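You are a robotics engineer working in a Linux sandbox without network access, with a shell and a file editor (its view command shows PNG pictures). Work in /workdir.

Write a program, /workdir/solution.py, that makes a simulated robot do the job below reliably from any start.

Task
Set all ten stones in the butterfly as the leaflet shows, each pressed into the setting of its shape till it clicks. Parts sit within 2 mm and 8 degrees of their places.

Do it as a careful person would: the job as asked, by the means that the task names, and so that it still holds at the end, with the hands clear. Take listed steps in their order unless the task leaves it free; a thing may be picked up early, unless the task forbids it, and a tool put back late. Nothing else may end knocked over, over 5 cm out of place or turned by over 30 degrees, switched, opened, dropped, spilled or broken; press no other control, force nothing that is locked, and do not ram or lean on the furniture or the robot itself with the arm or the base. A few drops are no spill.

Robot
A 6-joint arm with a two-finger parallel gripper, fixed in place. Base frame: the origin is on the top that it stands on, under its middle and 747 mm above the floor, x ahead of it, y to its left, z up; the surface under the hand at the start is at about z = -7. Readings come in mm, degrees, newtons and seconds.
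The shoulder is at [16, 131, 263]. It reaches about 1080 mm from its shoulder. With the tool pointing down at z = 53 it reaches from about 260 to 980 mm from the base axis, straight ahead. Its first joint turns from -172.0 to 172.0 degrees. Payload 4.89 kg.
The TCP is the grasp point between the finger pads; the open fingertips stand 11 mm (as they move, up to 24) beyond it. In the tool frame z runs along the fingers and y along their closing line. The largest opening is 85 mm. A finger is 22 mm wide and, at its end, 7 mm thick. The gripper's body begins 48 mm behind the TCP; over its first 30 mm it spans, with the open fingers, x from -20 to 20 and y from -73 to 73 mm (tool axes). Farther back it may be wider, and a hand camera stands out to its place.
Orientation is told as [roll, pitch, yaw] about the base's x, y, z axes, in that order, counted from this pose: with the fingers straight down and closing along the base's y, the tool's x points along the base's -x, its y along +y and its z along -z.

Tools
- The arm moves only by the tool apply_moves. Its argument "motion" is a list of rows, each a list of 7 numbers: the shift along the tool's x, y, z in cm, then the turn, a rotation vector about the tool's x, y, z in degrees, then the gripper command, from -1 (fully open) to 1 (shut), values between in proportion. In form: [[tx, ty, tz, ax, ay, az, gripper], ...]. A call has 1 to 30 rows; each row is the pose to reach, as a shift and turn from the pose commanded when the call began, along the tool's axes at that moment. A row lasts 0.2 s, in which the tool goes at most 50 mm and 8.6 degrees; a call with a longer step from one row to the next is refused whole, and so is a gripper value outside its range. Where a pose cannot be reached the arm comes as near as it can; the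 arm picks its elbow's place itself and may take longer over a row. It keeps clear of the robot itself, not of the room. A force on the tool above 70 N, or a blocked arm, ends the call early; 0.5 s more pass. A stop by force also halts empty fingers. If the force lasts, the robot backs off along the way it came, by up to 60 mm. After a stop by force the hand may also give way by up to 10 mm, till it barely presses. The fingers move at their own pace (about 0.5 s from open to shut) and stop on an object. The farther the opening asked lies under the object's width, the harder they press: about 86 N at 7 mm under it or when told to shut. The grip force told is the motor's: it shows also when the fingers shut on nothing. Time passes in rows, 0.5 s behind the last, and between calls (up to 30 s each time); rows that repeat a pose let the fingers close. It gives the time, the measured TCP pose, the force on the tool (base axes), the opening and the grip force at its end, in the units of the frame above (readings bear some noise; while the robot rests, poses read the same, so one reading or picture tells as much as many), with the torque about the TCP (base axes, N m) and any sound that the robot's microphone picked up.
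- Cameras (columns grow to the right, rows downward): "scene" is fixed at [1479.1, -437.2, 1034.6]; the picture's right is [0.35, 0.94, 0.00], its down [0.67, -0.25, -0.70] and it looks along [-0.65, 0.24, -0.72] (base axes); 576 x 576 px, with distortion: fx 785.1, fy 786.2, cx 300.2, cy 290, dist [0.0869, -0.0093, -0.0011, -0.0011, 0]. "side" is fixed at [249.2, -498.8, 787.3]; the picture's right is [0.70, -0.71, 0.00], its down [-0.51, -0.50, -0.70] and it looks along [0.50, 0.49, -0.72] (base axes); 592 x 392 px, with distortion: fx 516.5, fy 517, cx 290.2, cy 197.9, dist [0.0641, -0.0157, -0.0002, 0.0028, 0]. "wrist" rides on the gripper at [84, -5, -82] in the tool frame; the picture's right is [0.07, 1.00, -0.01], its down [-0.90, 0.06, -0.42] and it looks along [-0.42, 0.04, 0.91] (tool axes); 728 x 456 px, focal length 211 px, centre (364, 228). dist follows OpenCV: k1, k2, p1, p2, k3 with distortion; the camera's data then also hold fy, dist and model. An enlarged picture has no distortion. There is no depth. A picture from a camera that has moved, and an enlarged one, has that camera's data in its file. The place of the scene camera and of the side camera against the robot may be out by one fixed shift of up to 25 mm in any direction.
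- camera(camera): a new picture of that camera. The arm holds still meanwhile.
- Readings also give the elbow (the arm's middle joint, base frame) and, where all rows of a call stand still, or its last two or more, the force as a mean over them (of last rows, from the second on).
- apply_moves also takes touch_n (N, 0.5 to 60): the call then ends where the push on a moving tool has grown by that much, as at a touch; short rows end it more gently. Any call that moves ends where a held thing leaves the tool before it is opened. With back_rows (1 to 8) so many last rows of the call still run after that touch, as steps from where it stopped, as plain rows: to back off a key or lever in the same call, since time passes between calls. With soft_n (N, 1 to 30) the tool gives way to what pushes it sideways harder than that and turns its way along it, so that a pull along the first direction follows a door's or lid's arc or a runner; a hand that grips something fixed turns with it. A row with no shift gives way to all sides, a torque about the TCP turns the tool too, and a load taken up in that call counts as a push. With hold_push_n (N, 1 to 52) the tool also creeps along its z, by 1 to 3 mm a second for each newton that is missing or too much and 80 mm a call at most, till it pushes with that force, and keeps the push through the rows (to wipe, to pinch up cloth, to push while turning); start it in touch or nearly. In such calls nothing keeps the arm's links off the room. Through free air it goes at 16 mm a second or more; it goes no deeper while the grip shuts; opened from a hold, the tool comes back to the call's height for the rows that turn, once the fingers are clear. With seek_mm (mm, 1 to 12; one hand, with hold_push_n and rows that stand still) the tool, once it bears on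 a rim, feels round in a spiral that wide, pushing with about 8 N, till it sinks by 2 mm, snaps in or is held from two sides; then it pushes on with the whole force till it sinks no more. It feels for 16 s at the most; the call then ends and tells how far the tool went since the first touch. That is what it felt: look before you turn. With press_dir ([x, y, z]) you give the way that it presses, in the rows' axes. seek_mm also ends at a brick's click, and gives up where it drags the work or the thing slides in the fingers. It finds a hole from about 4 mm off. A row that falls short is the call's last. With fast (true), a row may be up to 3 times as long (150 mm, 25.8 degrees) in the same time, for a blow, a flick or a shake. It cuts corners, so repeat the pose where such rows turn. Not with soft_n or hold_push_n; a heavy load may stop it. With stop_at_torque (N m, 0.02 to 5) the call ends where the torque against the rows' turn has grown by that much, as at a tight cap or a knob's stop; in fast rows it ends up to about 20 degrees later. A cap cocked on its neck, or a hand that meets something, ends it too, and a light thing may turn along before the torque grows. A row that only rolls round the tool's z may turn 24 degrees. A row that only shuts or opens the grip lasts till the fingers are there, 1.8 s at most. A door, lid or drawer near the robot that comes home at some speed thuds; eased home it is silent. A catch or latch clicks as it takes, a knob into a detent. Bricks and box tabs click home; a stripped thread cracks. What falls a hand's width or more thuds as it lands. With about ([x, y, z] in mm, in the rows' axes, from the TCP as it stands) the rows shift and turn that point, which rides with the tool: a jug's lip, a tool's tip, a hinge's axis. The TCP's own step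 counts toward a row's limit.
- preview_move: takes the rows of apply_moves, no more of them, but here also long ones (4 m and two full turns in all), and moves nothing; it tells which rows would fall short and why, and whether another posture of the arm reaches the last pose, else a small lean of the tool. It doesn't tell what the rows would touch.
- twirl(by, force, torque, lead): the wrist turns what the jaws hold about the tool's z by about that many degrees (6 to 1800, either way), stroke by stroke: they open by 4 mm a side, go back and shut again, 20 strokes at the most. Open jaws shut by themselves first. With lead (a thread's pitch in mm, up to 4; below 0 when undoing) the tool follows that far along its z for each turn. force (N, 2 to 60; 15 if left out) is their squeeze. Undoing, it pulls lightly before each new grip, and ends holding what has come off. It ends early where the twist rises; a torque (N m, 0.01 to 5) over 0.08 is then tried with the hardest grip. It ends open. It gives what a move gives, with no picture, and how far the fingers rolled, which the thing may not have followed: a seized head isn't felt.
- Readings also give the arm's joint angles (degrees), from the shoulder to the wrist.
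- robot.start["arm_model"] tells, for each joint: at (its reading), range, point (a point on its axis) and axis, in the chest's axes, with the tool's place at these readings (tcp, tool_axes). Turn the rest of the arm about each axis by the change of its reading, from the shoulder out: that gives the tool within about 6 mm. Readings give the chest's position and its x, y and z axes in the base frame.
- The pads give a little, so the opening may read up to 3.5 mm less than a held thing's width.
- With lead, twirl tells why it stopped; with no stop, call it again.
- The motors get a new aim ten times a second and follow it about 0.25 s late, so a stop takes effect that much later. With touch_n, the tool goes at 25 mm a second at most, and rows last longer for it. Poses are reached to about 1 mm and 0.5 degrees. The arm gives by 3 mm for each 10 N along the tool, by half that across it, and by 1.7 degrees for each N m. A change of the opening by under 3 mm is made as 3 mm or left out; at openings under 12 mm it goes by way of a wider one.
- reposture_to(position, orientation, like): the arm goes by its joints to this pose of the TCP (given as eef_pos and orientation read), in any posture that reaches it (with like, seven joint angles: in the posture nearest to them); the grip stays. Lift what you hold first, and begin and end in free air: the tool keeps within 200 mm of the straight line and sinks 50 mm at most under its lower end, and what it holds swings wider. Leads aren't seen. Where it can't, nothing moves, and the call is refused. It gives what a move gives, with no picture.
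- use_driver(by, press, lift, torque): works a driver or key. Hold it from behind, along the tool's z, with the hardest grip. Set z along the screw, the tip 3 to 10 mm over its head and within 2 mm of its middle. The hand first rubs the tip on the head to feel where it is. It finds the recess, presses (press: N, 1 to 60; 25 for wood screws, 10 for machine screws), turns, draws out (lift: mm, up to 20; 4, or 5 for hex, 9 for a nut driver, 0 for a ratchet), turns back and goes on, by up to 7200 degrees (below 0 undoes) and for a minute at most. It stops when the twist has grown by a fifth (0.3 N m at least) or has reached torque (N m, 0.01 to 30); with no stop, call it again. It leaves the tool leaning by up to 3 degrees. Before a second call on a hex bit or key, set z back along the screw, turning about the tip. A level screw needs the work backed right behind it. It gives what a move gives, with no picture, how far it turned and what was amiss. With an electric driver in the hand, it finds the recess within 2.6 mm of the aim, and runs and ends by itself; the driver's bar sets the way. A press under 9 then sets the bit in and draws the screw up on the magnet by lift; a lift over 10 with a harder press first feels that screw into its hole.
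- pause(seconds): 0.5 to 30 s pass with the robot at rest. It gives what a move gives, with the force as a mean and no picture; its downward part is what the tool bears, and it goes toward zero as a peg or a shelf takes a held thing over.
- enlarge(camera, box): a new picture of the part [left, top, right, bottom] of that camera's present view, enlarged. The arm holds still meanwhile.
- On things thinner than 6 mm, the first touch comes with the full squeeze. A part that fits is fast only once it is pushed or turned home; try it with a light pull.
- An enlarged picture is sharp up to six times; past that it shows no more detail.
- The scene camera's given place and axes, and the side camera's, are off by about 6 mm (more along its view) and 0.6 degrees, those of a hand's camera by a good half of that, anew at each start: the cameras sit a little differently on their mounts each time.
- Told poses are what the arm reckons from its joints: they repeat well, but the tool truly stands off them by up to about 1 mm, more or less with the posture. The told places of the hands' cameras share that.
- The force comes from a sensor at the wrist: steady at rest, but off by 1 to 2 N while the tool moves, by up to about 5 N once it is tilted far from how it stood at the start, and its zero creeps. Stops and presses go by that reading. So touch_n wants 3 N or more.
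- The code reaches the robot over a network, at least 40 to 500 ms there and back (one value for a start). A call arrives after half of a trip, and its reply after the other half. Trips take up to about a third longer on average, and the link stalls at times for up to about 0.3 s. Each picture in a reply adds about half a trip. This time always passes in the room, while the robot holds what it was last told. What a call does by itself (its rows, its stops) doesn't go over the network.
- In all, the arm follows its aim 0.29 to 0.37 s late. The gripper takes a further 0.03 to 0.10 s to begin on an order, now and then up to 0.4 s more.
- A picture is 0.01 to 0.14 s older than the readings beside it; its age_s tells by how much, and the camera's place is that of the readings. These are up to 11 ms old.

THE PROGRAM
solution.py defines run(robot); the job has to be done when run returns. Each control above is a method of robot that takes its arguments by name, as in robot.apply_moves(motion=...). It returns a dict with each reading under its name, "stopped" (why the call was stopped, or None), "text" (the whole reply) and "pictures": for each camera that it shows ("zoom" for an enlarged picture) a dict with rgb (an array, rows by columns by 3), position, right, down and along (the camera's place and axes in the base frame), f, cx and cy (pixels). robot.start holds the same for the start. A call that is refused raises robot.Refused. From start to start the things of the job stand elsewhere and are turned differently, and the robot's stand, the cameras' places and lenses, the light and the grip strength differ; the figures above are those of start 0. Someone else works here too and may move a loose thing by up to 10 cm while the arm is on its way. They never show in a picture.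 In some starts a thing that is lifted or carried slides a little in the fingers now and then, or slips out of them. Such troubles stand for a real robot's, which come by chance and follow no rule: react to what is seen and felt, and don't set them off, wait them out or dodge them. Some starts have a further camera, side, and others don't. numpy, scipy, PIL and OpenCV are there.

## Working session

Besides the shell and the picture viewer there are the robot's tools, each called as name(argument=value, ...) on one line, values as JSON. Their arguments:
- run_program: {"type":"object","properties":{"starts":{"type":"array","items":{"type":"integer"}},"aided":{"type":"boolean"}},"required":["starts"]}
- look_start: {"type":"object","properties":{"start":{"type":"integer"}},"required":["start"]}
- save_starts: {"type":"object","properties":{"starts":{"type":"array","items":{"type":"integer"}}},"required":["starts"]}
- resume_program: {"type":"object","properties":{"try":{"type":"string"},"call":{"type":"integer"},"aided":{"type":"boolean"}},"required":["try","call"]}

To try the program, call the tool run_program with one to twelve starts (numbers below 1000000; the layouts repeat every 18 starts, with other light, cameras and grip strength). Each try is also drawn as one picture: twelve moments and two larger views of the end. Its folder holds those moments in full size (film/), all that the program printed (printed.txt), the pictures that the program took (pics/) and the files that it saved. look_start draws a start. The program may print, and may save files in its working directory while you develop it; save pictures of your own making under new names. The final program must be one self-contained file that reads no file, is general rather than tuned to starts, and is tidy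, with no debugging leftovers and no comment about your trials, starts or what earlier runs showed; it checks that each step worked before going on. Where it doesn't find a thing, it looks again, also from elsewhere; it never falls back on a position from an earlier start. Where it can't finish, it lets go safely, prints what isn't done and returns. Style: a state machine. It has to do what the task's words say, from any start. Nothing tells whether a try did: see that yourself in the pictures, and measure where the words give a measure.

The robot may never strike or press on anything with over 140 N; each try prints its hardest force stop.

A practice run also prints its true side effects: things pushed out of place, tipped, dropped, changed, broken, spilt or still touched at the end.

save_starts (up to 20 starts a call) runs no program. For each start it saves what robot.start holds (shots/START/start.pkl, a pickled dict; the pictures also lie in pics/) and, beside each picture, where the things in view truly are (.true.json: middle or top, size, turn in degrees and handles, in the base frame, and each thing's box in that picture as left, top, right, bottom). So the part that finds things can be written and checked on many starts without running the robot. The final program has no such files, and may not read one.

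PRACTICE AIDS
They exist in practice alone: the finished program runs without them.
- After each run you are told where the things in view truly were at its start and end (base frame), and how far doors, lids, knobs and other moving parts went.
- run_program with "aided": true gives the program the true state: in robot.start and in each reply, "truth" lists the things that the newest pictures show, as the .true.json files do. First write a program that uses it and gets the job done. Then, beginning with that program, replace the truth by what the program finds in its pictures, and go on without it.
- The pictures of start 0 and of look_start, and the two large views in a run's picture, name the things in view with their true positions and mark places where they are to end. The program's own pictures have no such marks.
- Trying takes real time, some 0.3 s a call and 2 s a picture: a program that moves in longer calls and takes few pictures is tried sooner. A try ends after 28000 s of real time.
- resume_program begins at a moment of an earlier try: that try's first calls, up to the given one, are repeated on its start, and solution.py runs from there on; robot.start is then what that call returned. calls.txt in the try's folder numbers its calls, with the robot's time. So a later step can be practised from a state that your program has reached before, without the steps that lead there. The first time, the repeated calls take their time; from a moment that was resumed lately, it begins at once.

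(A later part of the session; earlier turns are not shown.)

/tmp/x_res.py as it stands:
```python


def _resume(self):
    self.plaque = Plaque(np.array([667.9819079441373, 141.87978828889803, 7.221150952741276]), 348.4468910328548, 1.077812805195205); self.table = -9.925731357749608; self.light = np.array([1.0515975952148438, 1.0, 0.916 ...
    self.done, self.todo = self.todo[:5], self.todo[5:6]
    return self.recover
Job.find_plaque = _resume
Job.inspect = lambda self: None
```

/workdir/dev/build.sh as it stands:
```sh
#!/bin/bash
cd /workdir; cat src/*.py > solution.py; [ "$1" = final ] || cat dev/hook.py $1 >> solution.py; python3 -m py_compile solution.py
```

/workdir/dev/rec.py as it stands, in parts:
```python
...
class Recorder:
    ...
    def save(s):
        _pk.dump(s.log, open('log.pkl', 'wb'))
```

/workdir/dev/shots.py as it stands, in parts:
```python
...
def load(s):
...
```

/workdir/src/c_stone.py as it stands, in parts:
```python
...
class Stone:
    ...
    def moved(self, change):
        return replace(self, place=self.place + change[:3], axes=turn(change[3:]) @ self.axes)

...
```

run_program(starts=[300,301,302,303,304,305,306,307,308,309,310,311])

```text
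start 300: the program ran to its end; ended at 879 s after 626 calls; force stops 0; side effects: none; picture: runs/038_start300/film.png
truly, at the start (base frame, mm): butterfly plaque middle [619.0, 82.0, 8.0], turned 16.0 degrees; long stone middle [810.0, 187.0, 5.0], turned 1.0 degrees; hexagon stone middle [747.0, -19.0, 5.0], turned 103.0 degrees; oval stone middle [451.0, 164.0, 5.0], turned -172.0 degrees; oval stone middle [459.0, -7.0, 5.0], turned 85.0 degrees; drop stone middle [476.0, -109.0, 5.0], turned 2.0 degrees; drop stone middle [816.0, 31.0, 5.0], turned -78.0 degrees; round stone middle [565.0, -103.0, 5.0], turned -86.0 degrees; round stone middle [388.0, 176.0, 5.0], turned 22.0 degrees; square stone middle [423.0, 111.0, 5.0], turned 122.0 degrees; square stone middle [874.0, 30.0, 5.0], turned 126.0 degrees; candle cup middle [280.0, 11.0, 20.0], turned 6.0 degrees; candle cup middle [221.0, 5.0, 20.0], turned 6.0 degrees; toadstool figure middle [332.0, 80.0, 31.0], turned 6.0 degrees
truly, at the end (base frame, mm): butterfly plaque middle [618.0, 82.0, 8.0], turned 16.0 degrees; long stone middle [620.0, 75.0, 21.0], turned 16.0 degrees; hexagon stone middle [610.0, 112.0, 21.0], turned 135.0 degrees; oval stone middle [575.0, 89.0, 21.0], turned 16.0 degrees; oval stone middle [651.0, 110.0, 21.0], turned -165.0 degrees; drop stone middle [656.0, 65.0, 21.0], turned 15.0 degrees; drop stone middle [593.0, 48.0, 21.0], turned 16.0 degrees; round stone middle [673.0, 144.0, 21.0], turned -96.0 degrees; round stone middle [538.0, 107.0, 21.0], turned 150.0 degrees; square stone middle [571.0, 17.0, 21.0], turned 16.0 degrees; square stone middle [691.0, 51.0, 21.0], turned -164.0 degrees; leaflet middle [600.0, 385.0, 134.0], turned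 0.0 degrees; toadstool figure middle [332.0, 80.0, 31.0], turned 6.0 degrees; fish figure middle [326.0, 143.0, 29.0], turned 6.0 degrees; clover figure middle [273.0, 74.0, 32.0], turned 6.0 degrees; candle middle [294.0, 200.0, 43.0], turned 6.0 degrees
Setback: stopped in row 2: the held thing left the tool; the commanded pose is now the measured one
Setback: stopped in row 8: the held thing left the tool; the commanded pose is now the measured one

start 301: the program ran to its end; ended at 830 s after 582 calls; force stops 0; side effects: none; picture: runs/038_start301/film.png
truly, at the start (base frame, mm): butterfly plaque middle [698.0, -17.0, 3.0], turned 61.0 degrees; long stone middle [645.0, 144.0, 0.0], turned -135.0 degrees; hexagon stone middle [521.0, -129.0, 0.0], turned 81.0 degrees; oval stone middle [855.0, -58.0, 0.0], turned -82.0 degrees; oval stone middle [549.0, -27.0, 0.0], turned -97.0 degrees; drop stone middle [498.0, 84.0, 0.0], turned 74.0 degrees; drop stone middle [905.0, 169.0, 0.0], turned 169.0 degrees; round stone middle [478.0, -106.0, 0.0], turned -144.0 degrees; round stone middle [896.0, -97.0, 0.0], turned -3.0 degrees; square stone middle [868.0, 24.0, 0.0], turned -144.0 degrees; square stone middle [410.0, 132.0, 0.0], turned -7.0 degrees; lab beaker middle [310.0, -63.0, 40.0], turned 116.0 degrees; candle cup middle [281.0, 45.0, 16.0], turned 2.0 degrees; toadstool figure middle [344.0, 115.0, 28.0], turned 2.0 degrees; candle cup middle [217.0, 43.0, 16.0], turned 2.0 degrees; clover figure middle [279.0, 113.0, 29.0], turned 2.0 degrees
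truly, at the end (base frame, mm): butterfly plaque middle [734.0, 72.0, 3.0], turned 61.0 degrees; long stone middle [740.0, 69.0, 15.0], turned -119.0 degrees; hexagon stone middle [706.0, 88.0, 15.0], turned 122.0 degrees; oval stone middle [737.0, 117.0, 15.0], turned 61.0 degrees; oval stone middle [698.0, 46.0, 15.0], turned -119.0 degrees; drop stone middle [741.0, 30.0, 15.0], turned 61.0 degrees; drop stone middle [773.0, 89.0, 15.0], turned 61.0 degrees; round stone middle [728.0, 157.0, 15.0], turned -142.0 degrees; round stone middle [659.0, 32.0, 15.0], turned -9.0 degrees; square stone middle [748.0, -8.0, 15.0], turned 151.0 degrees; square stone middle [809.0, 104.0, 15.0], turned -29.0 degrees; leaflet middle [671.0, 363.0, 125.0], turned -1.0 degrees
Setback: the plaque is not where it was

start 302: the program ran to its end; ended at 689 s after 536 calls; force stops 0; side effects: none; picture: runs/038_start302/film.png
truly, at the start (base frame, mm): butterfly plaque middle [630.0, 127.0, 6.0], turned 11.0 degrees; long stone middle [641.0, -64.0, 2.0], turned 136.0 degrees; hexagon stone middle [700.0, -59.0, 2.0], turned -12.0 degrees; oval stone middle [871.0, 131.0, 2.0], turned -151.0 degrees; oval stone middle [434.0, -82.0, 2.0], turned -50.0 degrees; drop stone middle [470.0, 183.0, 2.0], turned -23.0 degrees; drop stone middle [780.0, 46.0, 2.0], turned 154.0 degrees; round stone middle [371.0, 158.0, 2.0], turned -84.0 degrees; round stone middle [478.0, -86.0, 2.0], turned 87.0 degrees; square stone middle [528.0, -50.0, 2.0], turned 146.0 degrees; square stone middle [415.0, 212.0, 2.0], turned 18.0 degrees; resin bottle middle [285.0, -48.0, 45.0], turned -8.0 degrees
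truly, at the end (base frame, mm): butterfly plaque middle [628.0, 128.0, 6.0], turned 11.0 degrees; long stone middle [630.0, 119.0, 19.0], turned -169.0 degrees; hexagon stone middle [621.0, 161.0, 19.0], turned 12.0 degrees; oval stone middle [581.0, 139.0, 19.0], turned -169.0 degrees; oval stone middle [667.0, 156.0, 19.0], turned 11.0 degrees; drop stone middle [669.0, 106.0, 19.0], turned 11.0 degrees; drop stone middle [598.0, 92.0, 19.0], turned 11.0 degrees; round stone middle [543.0, 161.0, 19.0], turned -103.0 degrees; round stone middle [694.0, 191.0, 19.0], turned 78.0 degrees; square stone middle [706.0, 87.0, 19.0], turned -170.0 degrees; square stone middle [571.0, 60.0, 19.0], turned -79.0 degrees; leaflet middle [677.0, 376.0, 121.0], turned 6.0 degrees; toadstool figure middle [294.0, 160.0, 29.0], turned -2.0 degrees; fish figure middle [296.0, 225.0, 26.0], turned -2.0 degrees; candle middle [272.0, 288.0, 40.0], turned -2.0 degrees; clover figure middle [232.0, 162.0, 30.0], turned -2.0 degrees
truly, parts that move: light switch rocker turns from -7 (shut) to 7 (open) degrees: 7 at the start, 7 to 7 on the way, 7 at the end
Setback: the oval stone is not where it was

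start 303: the program ran to its end; ended at 820 s after 548 calls; force stops 0; side effects: none; picture: runs/038_start303/film.png
truly, at the start (base frame, mm): butterfly plaque middle [584.0, 105.0, 2.0], turned -7.0 degrees; long stone middle [830.0, 118.0, -1.0], turned 143.0 degrees; hexagon stone middle [801.0, -19.0, -1.0], turned 178.0 degrees; oval stone middle [395.0, 170.0, -1.0], turned -4.0 degrees; oval stone middle [342.0, -63.0, -1.0], turned -80.0 degrees; drop stone middle [426.0, 106.0, -1.0], turned 180.0 degrees; drop stone middle [664.0, -100.0, -1.0], turned -26.0 degrees; round stone middle [905.0, 222.0, -1.0], turned 88.0 degrees; round stone middle [675.0, -27.0, -1.0], turned -164.0 degrees; square stone middle [551.0, -16.0, -1.0], turned 69.0 degrees; square stone middle [507.0, -104.0, -1.0], turned -74.0 degrees; resin bottle middle [304.0, -176.0, 42.0], turned 109.0 degrees
truly, at the end (base frame, mm): butterfly plaque middle [585.0, 105.0, 2.0], turned -6.0 degrees; long stone middle [584.0, 97.0, 15.0], turned 173.0 degrees; hexagon stone middle [588.0, 136.0, 15.0], turned 174.0 degrees; oval stone middle [547.0, 128.0, 15.0], turned -6.0 degrees; oval stone middle [627.0, 119.0, 15.0], turned -6.0 degrees; drop stone middle [549.0, 81.0, 15.0], turned -7.0 degrees; drop stone middle [615.0, 74.0, 15.0], turned -6.0 degrees; round stone middle [662.0, 143.0, 15.0], turned 83.0 degrees; round stone middle [519.0, 159.0, 15.0], turned -142.0 degrees; square stone middle [515.0, 61.0, 15.0], turned -6.0 degrees; square stone middle [643.0, 47.0, 15.0], turned -6.0 degrees; leaflet middle [589.0, 394.0, 134.0], turned 5.0 degrees; toadstool figure middle [310.0, 161.0, 25.0], turned 8.0 degrees

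start 304: the program ran to its end; ended at 701 s after 536 calls; force stops 0; side effects: none; picture: runs/038_start304/film.png
truly, at the start (base frame, mm): butterfly plaque middle [531.0, -88.0, 8.0], turned -106.0 degrees; long stone middle [837.0, 33.0, 5.0], turned 69.0 degrees; hexagon stone middle [898.0, -51.0, 5.0], turned 52.0 degrees; oval stone middle [474.0, 86.0, 5.0], turned 162.0 degrees; oval stone middle [399.0, 49.0, 5.0], turned -86.0 degrees; drop stone middle [940.0, 35.0, 5.0], turned -105.0 degrees; drop stone middle [391.0, -206.0, 5.0], turned 34.0 degrees; round stone middle [431.0, 65.0, 5.0], turned -28.0 degrees; round stone middle [796.0, -67.0, 5.0], turned -66.0 degrees; square stone middle [746.0, -45.0, 5.0], turned -106.0 degrees; square stone middle [645.0, 76.0, 5.0], turned -34.0 degrees; resin bottle middle [293.0, -100.0, 48.0], turned -153.0 degrees; toadstool figure middle [329.0, 56.0, 35.0], turned -6.0 degrees
truly, at the end (base frame, mm): butterfly plaque middle [530.0, -89.0, 8.0], turned -105.0 degrees; long stone middle [522.0, -87.0, 21.0], turned 75.0 degrees; hexagon stone middle [561.0, -97.0, 21.0], turned 75.0 degrees; oval stone middle [538.0, -134.0, 21.0], turned 75.0 degrees; oval stone middle [560.0, -54.0, 21.0], turned -105.0 degrees; drop stone middle [494.0, -115.0, 21.0], turned -106.0 degrees; drop stone middle [512.0, -48.0, 21.0], turned -105.0 degrees; round stone middle [595.0, -30.0, 21.0], turned 52.0 degrees; round stone middle [556.0, -173.0, 21.0], turned -61.0 degrees; square stone middle [497.0, -12.0, 21.0], turned -107.0 degrees; square stone middle [462.0, -138.0, 21.0], turned 74.0 degrees; resin bottle middle [293.0, -100.0, 48.0], turned -153.0 degrees; toadstool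 figure middle [329.0, 56.0, 35.0], turned -6.0 degrees; candle cup middle [255.0, -7.0, 22.0], turned -6.0 degrees; fish figure middle [337.0, 126.0, 31.0], turned -6.0 degrees; clover figure middle [263.0, 63.0, 35.0], turned -6.0 degrees
Setback: the round stone is not where it was

start 305: the program ran to its end; ended at 756 s after 432 calls; force stops 0; side effects: none; picture: runs/038_start305/film.png
truly, at the start (base frame, mm): butterfly plaque middle [660.0, 35.0, 5.0], turned 6.0 degrees; long stone middle [909.0, 100.0, 1.0], turned -20.0 degrees; hexagon stone middle [811.0, 63.0, 1.0], turned -2.0 degrees; oval stone middle [437.0, -103.0, 1.0], turned -143.0 degrees; oval stone middle [632.0, -146.0, 1.0], turned -4.0 degrees; drop stone middle [862.0, 57.0, 1.0], turned 110.0 degrees; drop stone middle [889.0, -21.0, 1.0], turned 52.0 degrees; round stone middle [524.0, -151.0, 1.0], turned 59.0 degrees; round stone middle [431.0, 17.0, 1.0], turned 171.0 degrees; square stone middle [954.0, -88.0, 1.0], turned -94.0 degrees; square stone middle [707.0, -79.0, 1.0], turned -42.0 degrees; candle middle [338.0, 195.0, 43.0], turned -10.0 degrees; fish figure middle [355.0, 125.0, 27.0], turned -10.0 degrees; leaflet middle [613.0, 307.0, 125.0], turned 10.0 degrees; toadstool figure middle [344.0, 55.0, 30.0], turned -10.0 degrees; star figure middle [290.0, 136.0, 33.0], turned -10.0 degrees
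truly, at the end (base frame, mm): butterfly plaque middle [659.0, 35.0, 5.0], turned 6.0 degrees; long stone middle [660.0, 27.0, 18.0], turned 6.0 degrees; hexagon stone middle [656.0, 69.0, 18.0], turned 7.0 degrees; oval stone middle [614.0, 51.0, 18.0], turned -174.0 degrees; oval stone middle [700.0, 60.0, 18.0], turned 6.0 degrees; drop stone middle [627.0, 2.0, 18.0], turned 6.0 degrees; drop stone middle [698.0, 10.0, 18.0], turned 6.0 degrees; round stone middle [731.0, 92.0, 18.0], turned 71.0 degrees; round stone middle [578.0, 77.0, 18.0], turned -171.0 degrees; square stone middle [733.0, -12.0, 18.0], turned -84.0 degrees; square stone middle [597.0, -26.0, 18.0], turned -83.0 degrees; leaflet middle [613.0, 307.0, 125.0], turned 10.0 degrees; toadstool figure middle [344.0, 55.0, 30.0], turned -10.0 degrees; fish figure middle [355.0, 125.0, 27.0], turned -10.0 degrees; candle middle [338.0, 195.0, 43.0], turned -10.0 degrees; clover figure middle [278.0, 67.0, 31.0], turned -10.0 degrees

start 306: the program ran to its end; ended at 552 s after 458 calls; force stops 0; side effects: none; picture: runs/038_start306/film.png
truly, at the start (base frame, mm): butterfly plaque middle [727.0, -19.0, 3.0], turned -177.0 degrees; long stone middle [801.0, 130.0, 0.0], turned -180.0 degrees; hexagon stone middle [515.0, -77.0, 0.0], turned 95.0 degrees; oval stone middle [944.0, -178.0, 0.0], turned -170.0 degrees; oval stone middle [564.0, -4.0, 0.0], turned -10.0 degrees; drop stone middle [811.0, -174.0, 0.0], turned 134.0 degrees; drop stone middle [500.0, 110.0, 0.0], turned 4.0 degrees; round stone middle [441.0, -11.0, 0.0], turned -83.0 degrees; round stone middle [706.0, -203.0, 0.0], turned 107.0 degrees; square stone middle [896.0, -18.0, 0.0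], turned 149.0 degrees; square stone middle [903.0, -158.0, 0.0], turned -48.0 degrees; leaflet middle [615.0, 265.0, 119.0], turned 2.0 degrees; candle middle [325.0, 211.0, 42.0], turned 2.0 degrees; fish figure middle [356.0, 146.0, 26.0], turned 2.0 degrees; candle middle [251.0, 208.0, 42.0], turned 2.0 degrees; star figure middle [291.0, 144.0, 32.0], turned 2.0 degrees
truly, at the end (base frame, mm): butterfly plaque middle [726.0, -19.0, 3.0], turned -177.0 degrees; long stone middle [726.0, -11.0, 16.0], turned -177.0 degrees; hexagon stone middle [728.0, -51.0, 16.0], turned 62.0 degrees; oval stone middle [686.0, -40.0, 16.0], turned -177.0 degrees; oval stone middle [768.0, -36.0, 16.0], turned 2.0 degrees; drop stone middle [759.0, 11.0, 16.0], turned -177.0 degrees; drop stone middle [690.0, 7.0, 16.0], turned -178.0 degrees; round stone middle [655.0, -70.0, 16.0], turned -86.0 degrees; round stone middle [802.0, -63.0, 16.0], turned 115.0 degrees; square stone middle [789.0, 36.0, 16.0], turned -177.0 degrees; square stone middle [658.0, 30.0, 16.0], turned 3.0 degrees; leaflet middle [615.0, 265.0, 119.0], turned 2.0 degrees; toadstool figure middle [359.0, 76.0, 29.0], turned 2.0 degrees; fish figure middle [356.0, 146.0, 26.0], turned 2.0 degrees; lab beaker middle [333.0, -116.0, 41.0], turned 89.0 degrees; clover figure middle [294.0, 74.0, 30.0], turned 2.0 degrees

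start 307: the program ran to its end; ended at 1182 s after 738 calls; force stops 0; side effects: none; picture: runs/038_start307/film.png
truly, at the start (base frame, mm): butterfly plaque middle [642.0, 63.0, 6.0], turned 10.0 degrees; long stone middle [766.0, -107.0, 3.0], turned -24.0 degrees; hexagon stone middle [542.0, -135.0, 3.0], turned -12.0 degrees; oval stone middle [817.0, 20.0, 3.0], turned -65.0 degrees; oval stone middle [498.0, -101.0, 3.0], turned -71.0 degrees; drop stone middle [716.0, -61.0, 3.0], turned 121.0 degrees; drop stone middle [460.0, 97.0, 3.0], turned -5.0 degrees; round stone middle [388.0, -25.0, 3.0], turned 83.0 degrees; round stone middle [508.0, -187.0, 3.0], turned -91.0 degrees; square stone middle [693.0, -120.0, 3.0], turned -117.0 degrees; square stone middle [798.0, 253.0, 3.0], turned 140.0 degrees; leaflet middle [549.0, 321.0, 124.0], turned -4.0 degrees; toadstool figure middle [349.0, 120.0, 28.0], turned 45.0 degrees; fish figure middle [305.0, 164.0, 25.0], turned 45.0 degrees; clover figure middle [307.0, 79.0, 29.0], turned 45.0 degrees; candle cup middle [351.0, 34.0, 17.0], turned 45.0 degrees
truly, at the end (base frame, mm): butterfly plaque middle [642.0, 64.0, 6.0], turned 10.0 degrees; long stone middle [644.0, 56.0, 19.0], turned 10.0 degrees; hexagon stone middle [637.0, 95.0, 19.0], turned 11.0 degrees; oval stone middle [599.0, 75.0, 19.0], turned -170.0 degrees; oval stone middle [680.0, 89.0, 19.0], turned 10.0 degrees; drop stone middle [614.0, 30.0, 19.0], turned 10.0 degrees; drop stone middle [681.0, 42.0, 19.0], turned 10.0 degrees; round stone middle [562.0, 98.0, 19.0], turned 99.0 degrees; round stone middle [707.0, 123.0, 19.0], turned -170.0 degrees; square stone middle [587.0, 1.0,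 19.0], turned -170.0 degrees; square stone middle [716.0, 23.0, 19.0], turned 99.0 degrees; leaflet middle [549.0, 321.0, 124.0], turned -4.0 degrees; candle cup middle [351.0, 34.0, 17.0], turned 45.0 degrees; toadstool figure middle [349.0, 120.0, 28.0], turned 45.0 degrees; lab beaker middle [377.0, -139.0, 43.0], turned -97.0 degrees; clover figure middle [307.0, 79.0, 29.0], turned 45.0 degrees
Setback: the long stone is not where it was

start 308: the program ran to its end; ended at 695 s after 439 calls; force stops 0; side effects: none; picture: runs/038_start308/film.png
truly, at the start (base frame, mm): butterfly plaque middle [658.0, 191.0, 7.0], turned 28.0 degrees; long stone middle [473.0, 7.0, 4.0], turned -30.0 degrees; hexagon stone middle [920.0, 160.0, 4.0], turned 142.0 degrees; oval stone middle [831.0, 266.0, 4.0], turned -37.0 degrees; oval stone middle [584.0, 35.0, 4.0], turned -117.0 degrees; drop stone middle [841.0, 206.0, 4.0], turned -80.0 degrees; drop stone middle [882.0, 3.0, 4.0], turned -59.0 degrees; round stone middle [619.0, -16.0, 4.0], turned -127.0 degrees; round stone middle [545.0, 15.0, 4.0], turned 174.0 degrees; square stone middle [694.0, 30.0, 4.0], turned -18.0 degrees; square stone middle [811.0, -11.0, 4.0], turned -156.0 degrees; candle cup middle [412.0, 181.0, 19.0], turned 50.0 degrees; candle cup middle [375.0, 136.0, 19.0], turned 50.0 degrees; clover figure middle [364.0, 221.0, 31.0], turned 50.0 degrees; toadstool figure middle [402.0, 266.0, 30.0], turned 50.0 degrees; heart figure middle [327.0, 176.0, 30.0], turned 50.0 degrees
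truly, at the end (base frame, mm): butterfly plaque middle [658.0, 191.0, 7.0], turned 28.0 degrees; long stone middle [662.0, 184.0, 20.0], turned 28.0 degrees; hexagon stone middle [644.0, 218.0, 20.0], turned 147.0 degrees; oval stone middle [615.0, 188.0, 20.0], turned -152.0 degrees; oval stone middle [685.0, 225.0, 20.0], turned -152.0 degrees; drop stone middle [642.0, 151.0, 20.0], turned 28.0 degrees; drop stone middle [700.0, 182.0, 20.0], turned 28.0 degrees; round stone middle [700.0, 264.0, 20.0], turned -130.0 degrees; round stone middle [575.0, 198.0, 20.0], turned -176.0 degrees; square stone middle [626.0, 117.0, 20.0], turned -63.0 degrees; square stone middle [737.0, 175.0, 20.0], turned -152.0 degrees; leaflet middle [753.0, 443.0, 139.0], turned 8.0 degrees; candle cup middle [412.0, 181.0, 19.0], turned 50.0 degrees; candle cup middle [375.0, 136.0, 19.0], turned 50.0 degrees; figure rack middle [347.0, 235.0, 7.0], turned 50.0 degrees; heart figure middle [327.0, 176.0, 30.0], turned 50.0 degrees

start 309: the program ran to its end; ended at 805 s after 547 calls; force stops 0; side effects: none; picture: runs/038_start309/film.png
truly, at the start (base frame, mm): butterfly plaque middle [-17.0, 646.0, 1.0], turned -1.0 degrees; long stone middle [148.0, 457.0, -2.0], turned 36.0 degrees; hexagon stone middle [73.0, 779.0, -2.0], turned -124.0 degrees; oval stone middle [14.0, 766.0, -2.0], turned 46.0 degrees; oval stone middle [83.0, 418.0, -2.0], turned 170.0 degrees; drop stone middle [8.0, 910.0, -2.0], turned -54.0 degrees; drop stone middle [28.0, 435.0, -2.0], turned -154.0 degrees; round stone middle [82.0, 864.0, -2.0], turned 15.0 degrees; round stone middle [15.0, 516.0, -2.0], turned -137.0 degrees; square stone middle [122.0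, 741.0, -2.0], turned 22.0 degrees; square stone middle [-18.0, 873.0, -2.0], turned 86.0 degrees; candle cup middle [-7.0, 302.0, 13.0], turned 86.0 degrees; toadstool figure middle [-68.0, 368.0, 25.0], turned 86.0 degrees; clover figure middle [-72.0, 307.0, 26.0], turned 86.0 degrees; candle cup middle [-11.0, 241.0, 13.0], turned 86.0 degrees; heart figure middle [-76.0, 245.0, 25.0], turned 86.0 degrees
truly, at the end (base frame, mm): butterfly plaque middle [-17.0, 646.0, 1.0], turned -1.0 degrees; long stone middle [-17.0, 638.0, 13.0], turned -1.0 degrees; hexagon stone middle [-16.0, 676.0, 13.0], turned -121.0 degrees; oval stone middle [23.0, 663.0, 13.0], turned -2.0 degrees; oval stone middle [-55.0, 665.0, 13.0], turned 178.0 degrees; drop stone middle [15.0, 618.0, 13.0], turned -2.0 degrees; drop stone middle [-50.0, 620.0, 13.0], turned -1.0 degrees; round stone middle [54.0, 689.0, 13.0], turned 46.0 degrees; round stone middle [-85.0, 692.0, 13.0], turned -138.0 degrees; square stone middle [-80.0, 598.0, 13.0], turned 89.0 degrees; square stone middle [44.0, 595.0, 13.0], turned 88.0 degrees; toadstool figure middle [-68.0, 368.0, 25.0], turned 86.0 degrees; leaflet middle [-237.0, 779.0, 121.0], turned 87.0 degrees; fish figure middle [-133.0, 372.0, 22.0], turned 86.0 degrees; clover figure middle [-72.0, 307.0, 26.0], turned 86.0 degrees; candle cup middle [-7.0, 302.0, 13.0], turned 86.0 degrees
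Setback: the oval stone is not where it was

start 310: the program ran to its end; ended at 846 s after 576 calls; force stops 0; side effects: none; picture: runs/038_start310/film.png
truly, at the start (base frame, mm): butterfly plaque middle [666.0, 141.0, 1.0], turned -12.0 degrees; long stone middle [414.0, -35.0, -2.0], turned 141.0 degrees; hexagon stone middle [924.0, -49.0, -2.0], turned -162.0 degrees; oval stone middle [846.0, 186.0, -2.0], turned -147.0 degrees; oval stone middle [732.0, -79.0, -2.0], turned -88.0 degrees; drop stone middle [678.0, -66.0, -2.0], turned -150.0 degrees; drop stone middle [616.0, 7.0, -2.0], turned -30.0 degrees; round stone middle [420.0, 312.0, -2.0], turned -168.0 degrees; round stone middle [491.0, 215.0, -2.0], turned -10.0 degrees; square stone middle [522.0, -5.0, -2.0], turned 45.0 degrees; square stone middle [875.0, 87.0, -2.0], turned 5.0 degrees; lab beaker middle [422.0, 96.0, 38.0], turned 70.0 degrees; toadstool figure middle [320.0, 116.0, 26.0], turned -1.0 degrees; candle cup middle [254.0, 48.0, 14.0], turned -1.0 degrees; clover figure middle [255.0, 117.0, 27.0], turned -1.0 degrees; fish figure middle [321.0, 185.0, 23.0], turned -1.0 degrees
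truly, at the end (base frame, mm): butterfly plaque middle [666.0, 141.0, 1.0], turned -12.0 degrees; long stone middle [664.0, 133.0, 15.0], turned 168.0 degrees; hexagon stone middle [673.0, 175.0, 15.0], turned -131.0 degrees; oval stone middle [627.0, 170.0, 15.0], turned -12.0 degrees; oval stone middle [714.0, 152.0, 15.0], turned 168.0 degrees; drop stone middle [696.0, 104.0, 15.0], turned -12.0 degrees; drop stone middle [624.0, 119.0, 15.0], turned -12.0 degrees; round stone middle [753.0, 174.0, 15.0], turned 167.0 degrees; round stone middle [600.0, 207.0, 15.0], turned 11.0 degrees; square stone middle [723.0, 72.0, 15.0], turned 168.0 degrees; square stone middle [586.0, 101.0, 15.0], turned -12.0 degrees; leaflet middle [701.0, 387.0, 128.0], turned -10.0 degrees; lab beaker middle [422.0, 96.0, 38.0], turned 70.0 degrees
Setback: the oval stone is not where it was

start 311: the program ran to its end; ended at 965 s after 706 calls; force stops 0; side effects: none; picture: runs/038_start311/film.png
truly, at the start (base frame, mm): butterfly plaque middle [689.0, -28.0, 9.0], turned 167.0 degrees; long stone middle [608.0, -208.0, 5.0], turned -163.0 degrees; hexagon stone middle [474.0, -76.0, 5.0], turned 8.0 degrees; oval stone middle [845.0, -239.0, 5.0], turned 143.0 degrees; oval stone middle [576.0, 80.0, 5.0], turned 88.0 degrees; drop stone middle [513.0, -88.0, 5.0], turned -24.0 degrees; drop stone middle [718.0, -219.0, 5.0], turned 28.0 degrees; round stone middle [537.0, -121.0, 5.0], turned -100.0 degrees; round stone middle [451.0, 113.0, 5.0], turned -75.0 degrees; square stone middle [478.0, -141.0, 5.0], turned -52.0 degrees; square stone middle [954.0, 148.0, 5.0], turned 132.0 degrees; pen pot middle [333.0, -216.0, 48.0],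 turned -44.0 degrees; candle cup middle [367.0, -4.0, 20.0], turned 17.0 degrees; candle cup middle [311.0, -21.0, 20.0], turned 17.0 degrees; clover figure middle [349.0, 55.0, 31.0], turned 17.0 degrees; heart figure middle [293.0, 38.0, 30.0], turned 17.0 degrees
truly, at the end (base frame, mm): butterfly plaque middle [692.0, -93.0, 9.0], turned 166.0 degrees; long stone middle [694.0, -85.0, 21.0], turned 166.0 degrees; hexagon stone middle [684.0, -124.0, 21.0], turned -13.0 degrees; oval stone middle [727.0, -121.0, 21.0], turned 167.0 degrees; oval stone middle [648.0, -102.0, 21.0], turned -14.0 degrees; drop stone middle [666.0, -58.0, 21.0], turned 166.0 degrees; drop stone middle [731.0, -74.0, 21.0], turned 166.0 degrees; round stone middle [751.0, -155.0, 21.0], turned -103.0 degrees; round stone middle [611.0, -121.0, 21.0], turned 111.0 degrees; square stone middle [767.0, -58.0, 21.0], turned 77.0 degrees; square stone middle [642.0, -28.0, 21.0], turned 167.0 degrees; lab beaker middle [940.0, -81.0, 46.0], turned 47.0 degrees; toadstool figure middle [404.0, 72.0, 31.0], turned 17.0 degrees; leaflet middle [660.0, 259.0, 127.0], turned 4.0 degrees; candle cup middle [367.0, -4.0, 20.0], turned 17.0 degrees; clover figure middle [349.0, 55.0, 31.0], turned 17.0 degrees
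truly, parts that move: light switch rocker turns from -7 (shut) to 7 (open) degrees: 7 at the start, 7 to 7 on the way, 7 at the end
Setback: the plaque is not where it was
Setback: the round stone is not where it was
Setback: stopped in row 7: the held thing left the tool; the commanded pose is now the measured one
```

```bash
cd /workdir && ls runs/038_start300 && head -5 runs/038_start300/calls.txt && for d in runs/038_*; do echo $d $(grep -c -i "snap\|click" $d/calls.txt) $(grep -c "Not done" $d/printed.txt); done; cat dev/rep.py | head -50
```

```text
calls.txt
film
film.png
pics
printed.txt
solution.py
1 1.2 s apply_moves
2 1.3 s camera
3 3.8 s camera
4 6.2 s camera
5 12.3 s apply_moves
runs/038_start300 0 0
runs/038_start301 0 0
runs/038_start302 0 0
runs/038_start303 0 0
runs/038_start304 0 0
runs/038_start305 0 0
runs/038_start306 0 0
runs/038_start307 0 0
runs/038_start308 0 0
runs/038_start309 0 0
runs/038_start310 0 0
runs/038_start311 0 0
import sys,glob,re,collections
for f in sorted(glob.glob('/workdir/runs/%s_start*/dev.txt'%sys.argv[1])):
    L=open(f).read().splitlines(); C=collections.Counter(l.split()[0] for l in L if l[0]!=' ')
    print(f.split('/')[3],L[-1],{k.lower():v for k,v in C.items() if k in('SURVEY','STUDY','PUT_DOWN','PRESS_TOP','PRESS','CALIBRATE')},'snap@',' '.join((re.search(r"_n': (\d+)",l) or [0,'?'])[1] for l in L if 'snap' in l),'seeks',sum('seek' in l for l in L),'minclear',min([int(m) for l in L for m in re.findall(r'clear (-?\d+)',l)]+[99]))
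    n=''
    for l in L:
        n=(re.search(r'#\d+',l) or [n])[0]
        if '!!' in l and 'DROPPED' not in l: print('   ',n,l[:110])
    if len(sys.argv)>2:
        st='';o=''
        for l in L:
            if l[0]!=' ':
                st=l.split()[0]
                if st=='PUT_DOWN': o+=' put'
                if st=='PRESS':
                    if o: print('   ',l.split()[1],l.split()[4],o)
                    o=''
            m=re.search(r'fit #(\d+).*? tilt (\S+) sharp (\S+).*?(?:TRUE.*tilt (\d+))?$',l)
            if m and st=='STUDY': o+=' [#%s %.0f/%s %s]'%(m[1],float(m[2]),m[4],m[3])
            if '!!' in l and 'DROPPED' not in l: o+=' !'
```

View /workdir/runs/038_start300/film.png

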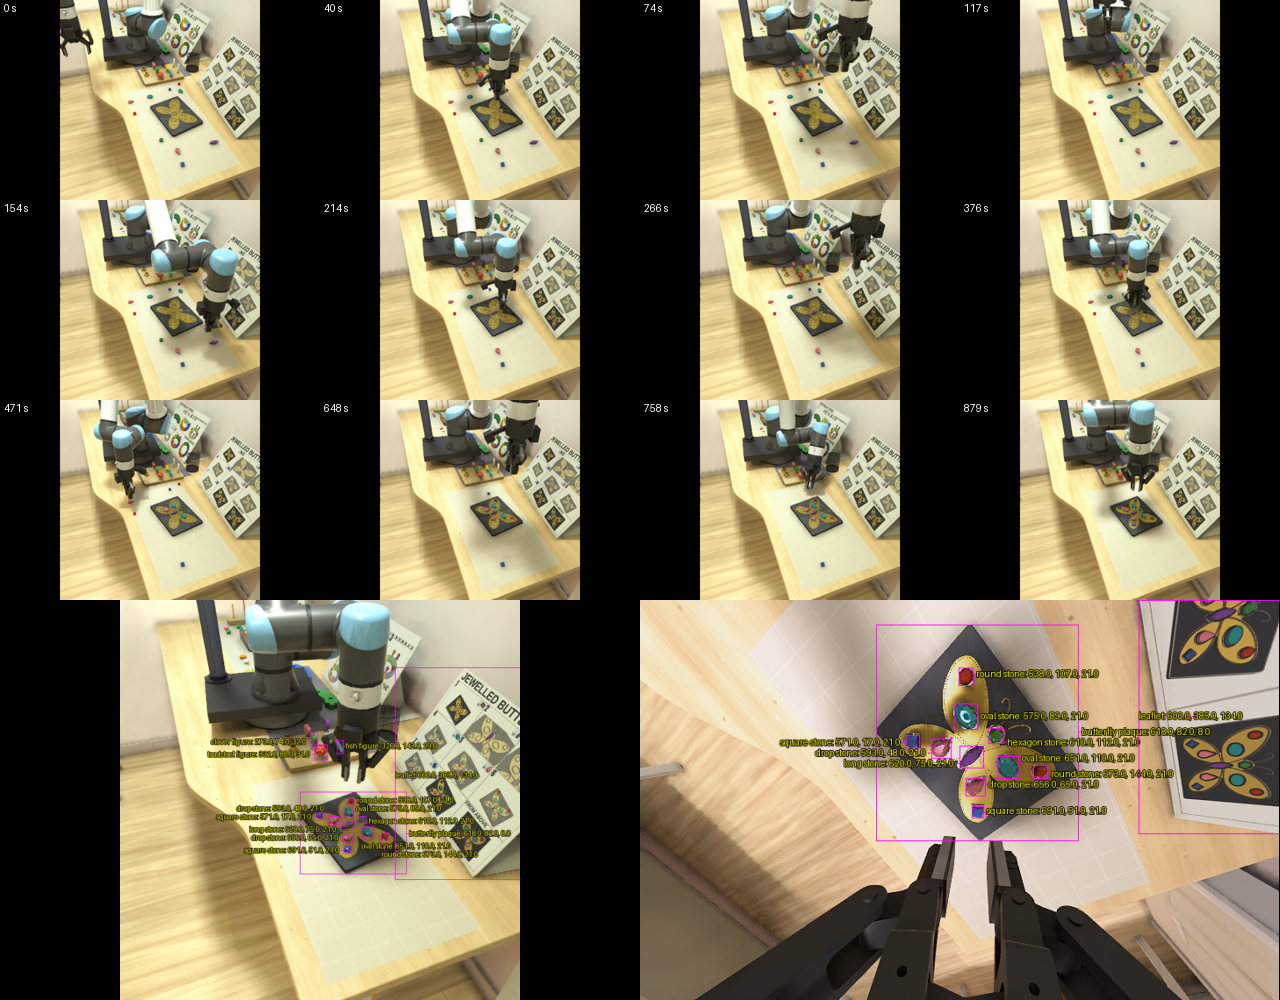

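```bash
cd /workdir && cat > dev/measure038.py <<'EOF'
import numpy as np
from scipy.optimize import least_squares
D={
300:"618 82 8 16;620 75 21 16;610 112 21 135;575 89 21 16;651 110 21 -165;656 65 21 15;593 48 21 16;673 144 21 -96;538 107 21 150;571 17 21 16;691 51 21 -164",
301:"734 72 3 61;740 69 15 -119;706 88 15 122;737 117 15 61;698 46 15 -119;741 30 15 61;773 89 15 61;728 157 15 -142;659 32 15 -9;748 -8 15 151;809 104 15 -29",
302:"628 128 6 11;630 119 19 -169;621 161 19 12;581 139 19 -169;667 156 19 11;669 106 19 11;598 92 19 11;543 161 19 -103;694 191 19 78;706 87 19 -170;571 60 19 -79",
303:"585 105 2 -6;584 97 15 173;588 136 15 174;547 128 15 -6;627 119 15 -6;549 81 15 -7;615 74 15 -6;662 143 15 83;519 159 15 -142;515 61 15 -6;643 47 15 -6",
304:"530 -89 8 -105;522 -87 21 75;561 -97 21 75;538 -134 21 75;560 -54 21 -105;494 -115 21 -106;512 -48 21 -105;595 -30 21 52;556 -173 21 -61;497 -12 21 -107;462 -138 21 74",
305:"659 35 5 6;660 27 18 6;656 69 18 7;614 51 18 -174;700 60 18 6;627 2 18 6;698 10 18 6;731 92 18 71;578 77 18 -171;733 -12 18 -84;597 -26 18 -83",
306:"726 -19 3 -177;726 -11 16 -177;728 -51 16 62;686 -40 16 -177;768 -36 16 2;759 11 16 -177;690 7 16 -178;655 -70 16 -86;802 -63 16 115;789 36 16 -177;658 30 16 3",
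307:"642 64 6 10;644 56 19 10;637 95 19 11;599 75 19 -170;680 89 19 10;614 30 19 10;681 42 19 10;562 98 19 99;707 123 19 -170;587 1 19 -170;716 23 19 99",
308:"658 191 7 28;662 184 20 28;644 218 20 147;615 188 20 -152;685 225 20 -152;642 151 20 28;700 182 20 28;700 264 20 -130;575 198 20 -176;626 117 20 -63;737 175 20 -152",
309:"-17 646 1 -1;-17 638 13 -1;-16 676 13 -121;23 663 13 -2;-55 665 13 178;15 618 13 -2;-50 620 13 -1;54 689 13 46;-85 692 13 -138;-80 598 13 89;44 595 13 88",
310:"666 141 1 -12;664 133 15 168;673 175 15 -131;627 170 15 -12;714 152 15 168;696 104 15 -12;624 119 15 -12;753 174 15 167;600 207 15 11;723 72 15 168;586 101 15 -12",
311:"692 -93 9 166;694 -85 21 166;684 -124 21 -13;727 -121 21 167;648 -102 21 -14;666 -58 21 166;731 -74 21 166;751 -155 21 -103;611 -121 21 111;767 -58 21 77;642 -28 21 167"}
seats=[(0,-8),(0,32),(41,19),(41,19),(34,-28),(34,-28),(73,47),(73,47),(65,-52),(65,-52)]
per=np.array([180,60,180,180,360,360,1e-6,1e-6,90,90])
for k,s in D.items():
    A=np.array([[float(v) for v in r.split()] for r in s.split(';')]); p=A[0]; S=A[1:]
    def loc(yaw):
        c,sn=np.cos(np.radians(yaw)),np.sin(np.radians(yaw)); return (S[:,:2]-p[:2])@np.array([[c,-sn],[sn,c]])
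    L=loc(p[3]); N=np.array(seats,float); N[:,0]*=np.sign(L[:,0]+1e-9)
    x=least_squares(lambda x:(loc(p[3]+x[1])-x[0]*N).ravel(),[1,0],bounds=([.8,-.5],[1.2,.5])).x
    e=np.linalg.norm(loc(p[3]+x[1])-x[0]*N,axis=1)
    a=np.abs((S[:,3]-p[3]+per/2)%per-per/2)
    print(k,'scale %.3f'%x[0],'distinct',len({tuple(n) for n in N}),'max mm %.1f'%e.max(),'max deg %.0f'%a.max(),'dz',set(S[:,2]-p[2]),'expected %.1f'%(12.75*x[0]))
EOF
python3 dev/measure038.py; cmp solution.py runs/038_start300/solution.py && echo same
python3 - <<'EOF'
from PIL import Image
import glob
ims=[Image.open(f).crop((640,600,1280,1000)).resize((480,300)) for f in sorted(glob.glob('/workdir/runs/038_*/film.png'))]
M=Image.new('RGB',(480*3,300*4))
for i,m in enumerate(ims): M.paste(m,(480*(i%3),300*(i//3)))
M.save('/tmp/ends.png')
import os
ims=[Image.open(sorted(glob.glob(d+'/pics/*.png'),key=lambda f:int(os.path.basename(f).split('_')[0]))[-1]).resize((480,300)) for d in sorted(glob.glob('/workdir/runs/038_*'))]
for i,m in enumerate(ims): M.paste(m,(480*(i%3),300*(i//3)))
M.save('/tmp/ends2.png')
EOF
```

```text
300 scale 0.959 distinct 10 max mm 1.0 max deg 1 dz {np.float64(13.0)} expected 12.2
301 scale 0.979 distinct 10 max mm 1.5 max deg 1 dz {np.float64(12.0)} expected 12.5
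302 scale 1.058 distinct 10 max mm 0.9 max deg 1 dz {np.float64(13.0)} expected 13.5
303 scale 0.986 distinct 10 max mm 0.6 max deg 1 dz {np.float64(13.0)} expected 12.6
304 scale 1.010 distinct 10 max mm 0.6 max deg 2 dz {np.float64(13.0)} expected 12.9
305 scale 1.053 distinct 10 max mm 0.8 max deg 1 dz {np.float64(13.0)} expected 13.4
306 scale 1.007 distinct 10 max mm 0.6 max deg 1 dz {np.float64(13.0)} expected 12.8
307 scale 1.006 distinct 10 max mm 1.2 max deg 1 dz {np.float64(13.0)} expected 12.8
308 scale 0.966 distinct 10 max mm 1.1 max deg 1 dz {np.float64(13.0)} expected 12.3
309 scale 0.952 distinct 10 max mm 0.6 max deg 1 dz {np.float64(12.0)} expected 12.1
310 scale 1.076 distinct 10 max mm 0.6 max deg 1 dz {np.float64(14.0)} expected 13.7
311 scale 0.989 distinct 10 max mm 0.6 max deg 1 dz {np.float64(12.0)} expected 12.6
same
```

View /tmp/ends2.png

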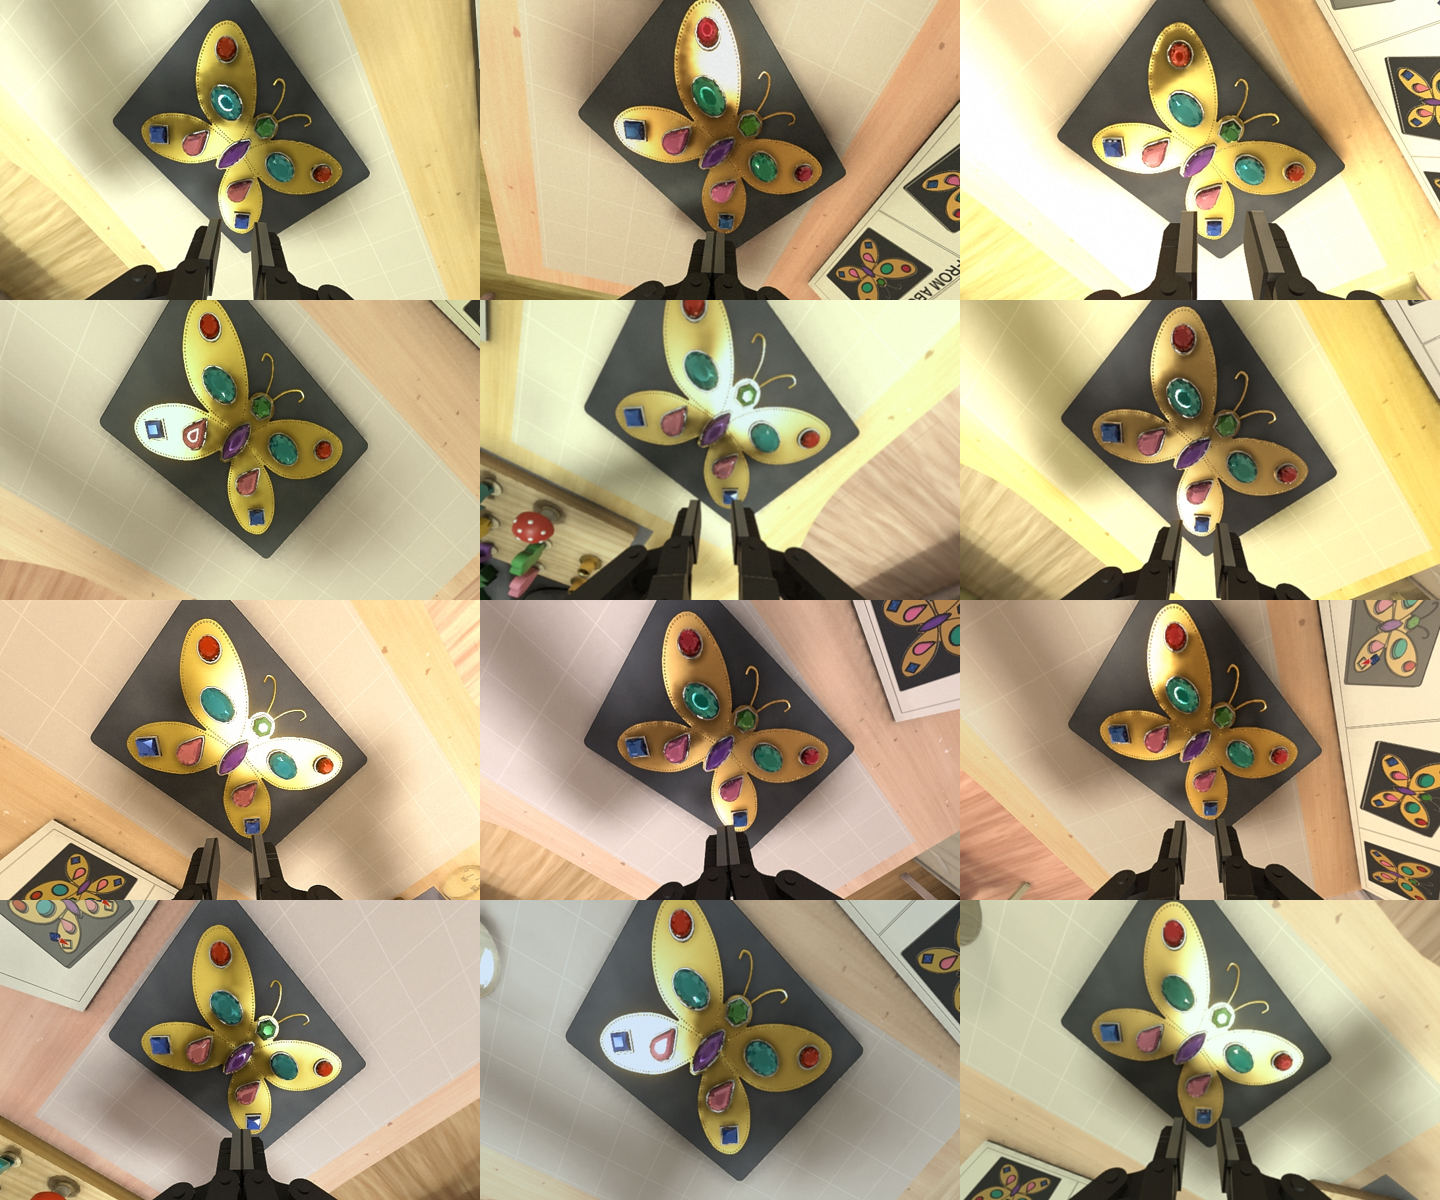

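```bash
cd /workdir && for s in 301 311; do ls runs/038_start$s/pics | grep png | sort -n | head -22 | tr '\n' ' '; echo; done
python3 - <<'EOF'
from PIL import Image, ImageDraw
import glob,os,json
M=Image.new('RGB',(260*6,163*4))
for r,s in enumerate((301,311)):
    fs=[f for f in sorted(glob.glob(f'/workdir/runs/038_start{s}/pics/*.png'),key=lambda f:int(os.path.basename(f).split('_')[0])) if 'zoom' in f][:12]
    for i,f in enumerate(fs):
        m=Image.open(f).convert('RGB').resize((260,163)); t=os.path.basename(f)
        j=f[:-4]+'.json'
        if os.path.exists(j): t+=' '+str([round(v) for v in json.load(open(j))['position']])
        d=ImageDraw.Draw(m); d.rectangle((0,0,260,12),fill='black'); d.text((2,0),t,fill='white')
        M.paste(m,(260*(i%6),163*(2*r+i//6)))
M.save('/tmp/moved.png')
EOF
cat dev/ed.py; cat dev/resume.py
```

```text
000_scene.png 000_side.png 000_wrist.png 002_scene.png 003_wrist.png 004_side.png 008_zoom.png 012_zoom.png 015_zoom.png 019_zoom.png 022_zoom.png 026_zoom.png 030_zoom.png 033_zoom.png 046_zoom.png 049_scene.png 050_wrist.png 051_side.png 055_zoom.png 058_zoom.png 062_zoom.png 066_zoom.png 
000_scene.png 000_side.png 000_wrist.png 002_scene.png 003_wrist.png 004_side.png 008_zoom.png 012_zoom.png 015_zoom.png 019_zoom.png 022_zoom.png 026_zoom.png 030_zoom.png 033_zoom.png 047_zoom.png 049_scene.png 050_wrist.png 051_side.png 055_zoom.png 058_zoom.png 062_zoom.png 066_zoom.png 
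import glob
def _f(k): return glob.glob('/workdir/src/*%s.py'%k)[0] if '/' not in k else '/workdir/'+k
def sub(k,a,b):
    s=open(_f(k)).read(); assert s.count(a)>=1,(k,a); open(_f(k),'w').write(s.replace(a,b,1))
def cut(k,a,b,new):
    s=open(_f(k)).read(); i=s.index(a); j=s.index(b,i); open(_f(k),'w').write(s[:i]+new+s[j:])
# usage: resume.py run done [count]  -> builds solution.py that goes on from a survey
import sys,pickle,os,re,numpy as np
d=pickle.load(open('/workdir/runs/%s/dev.pkl'%sys.argv[1],'rb')); k=int(sys.argv[2]); cnt=int(sys.argv[3]) if len(sys.argv)>3 else 1
mount=[r for r in d['pics'] if r[0]=='look'][-1][6]
open('/tmp/x_res.py','w').write('''

def _resume(self):
    self.plaque = Plaque(np.array(%r), %r, %r); self.table = %r; self.light = np.array(%r); self.hand.mount = np.array(%r)
    self.done, self.todo = self.todo[:%d], self.todo[%d:%d]
    return self.recover
Job.find_plaque = _resume
Job.inspect = lambda self: None
'''%(d['plaque'][0].tolist(),float(d['plaque'][1]),float(d['plaque'][2]),float(d['table']),d['light'].tolist(),mount.tolist(),k,k,k+cnt))
os.system('/workdir/dev/build.sh /tmp/x_res.py')
```

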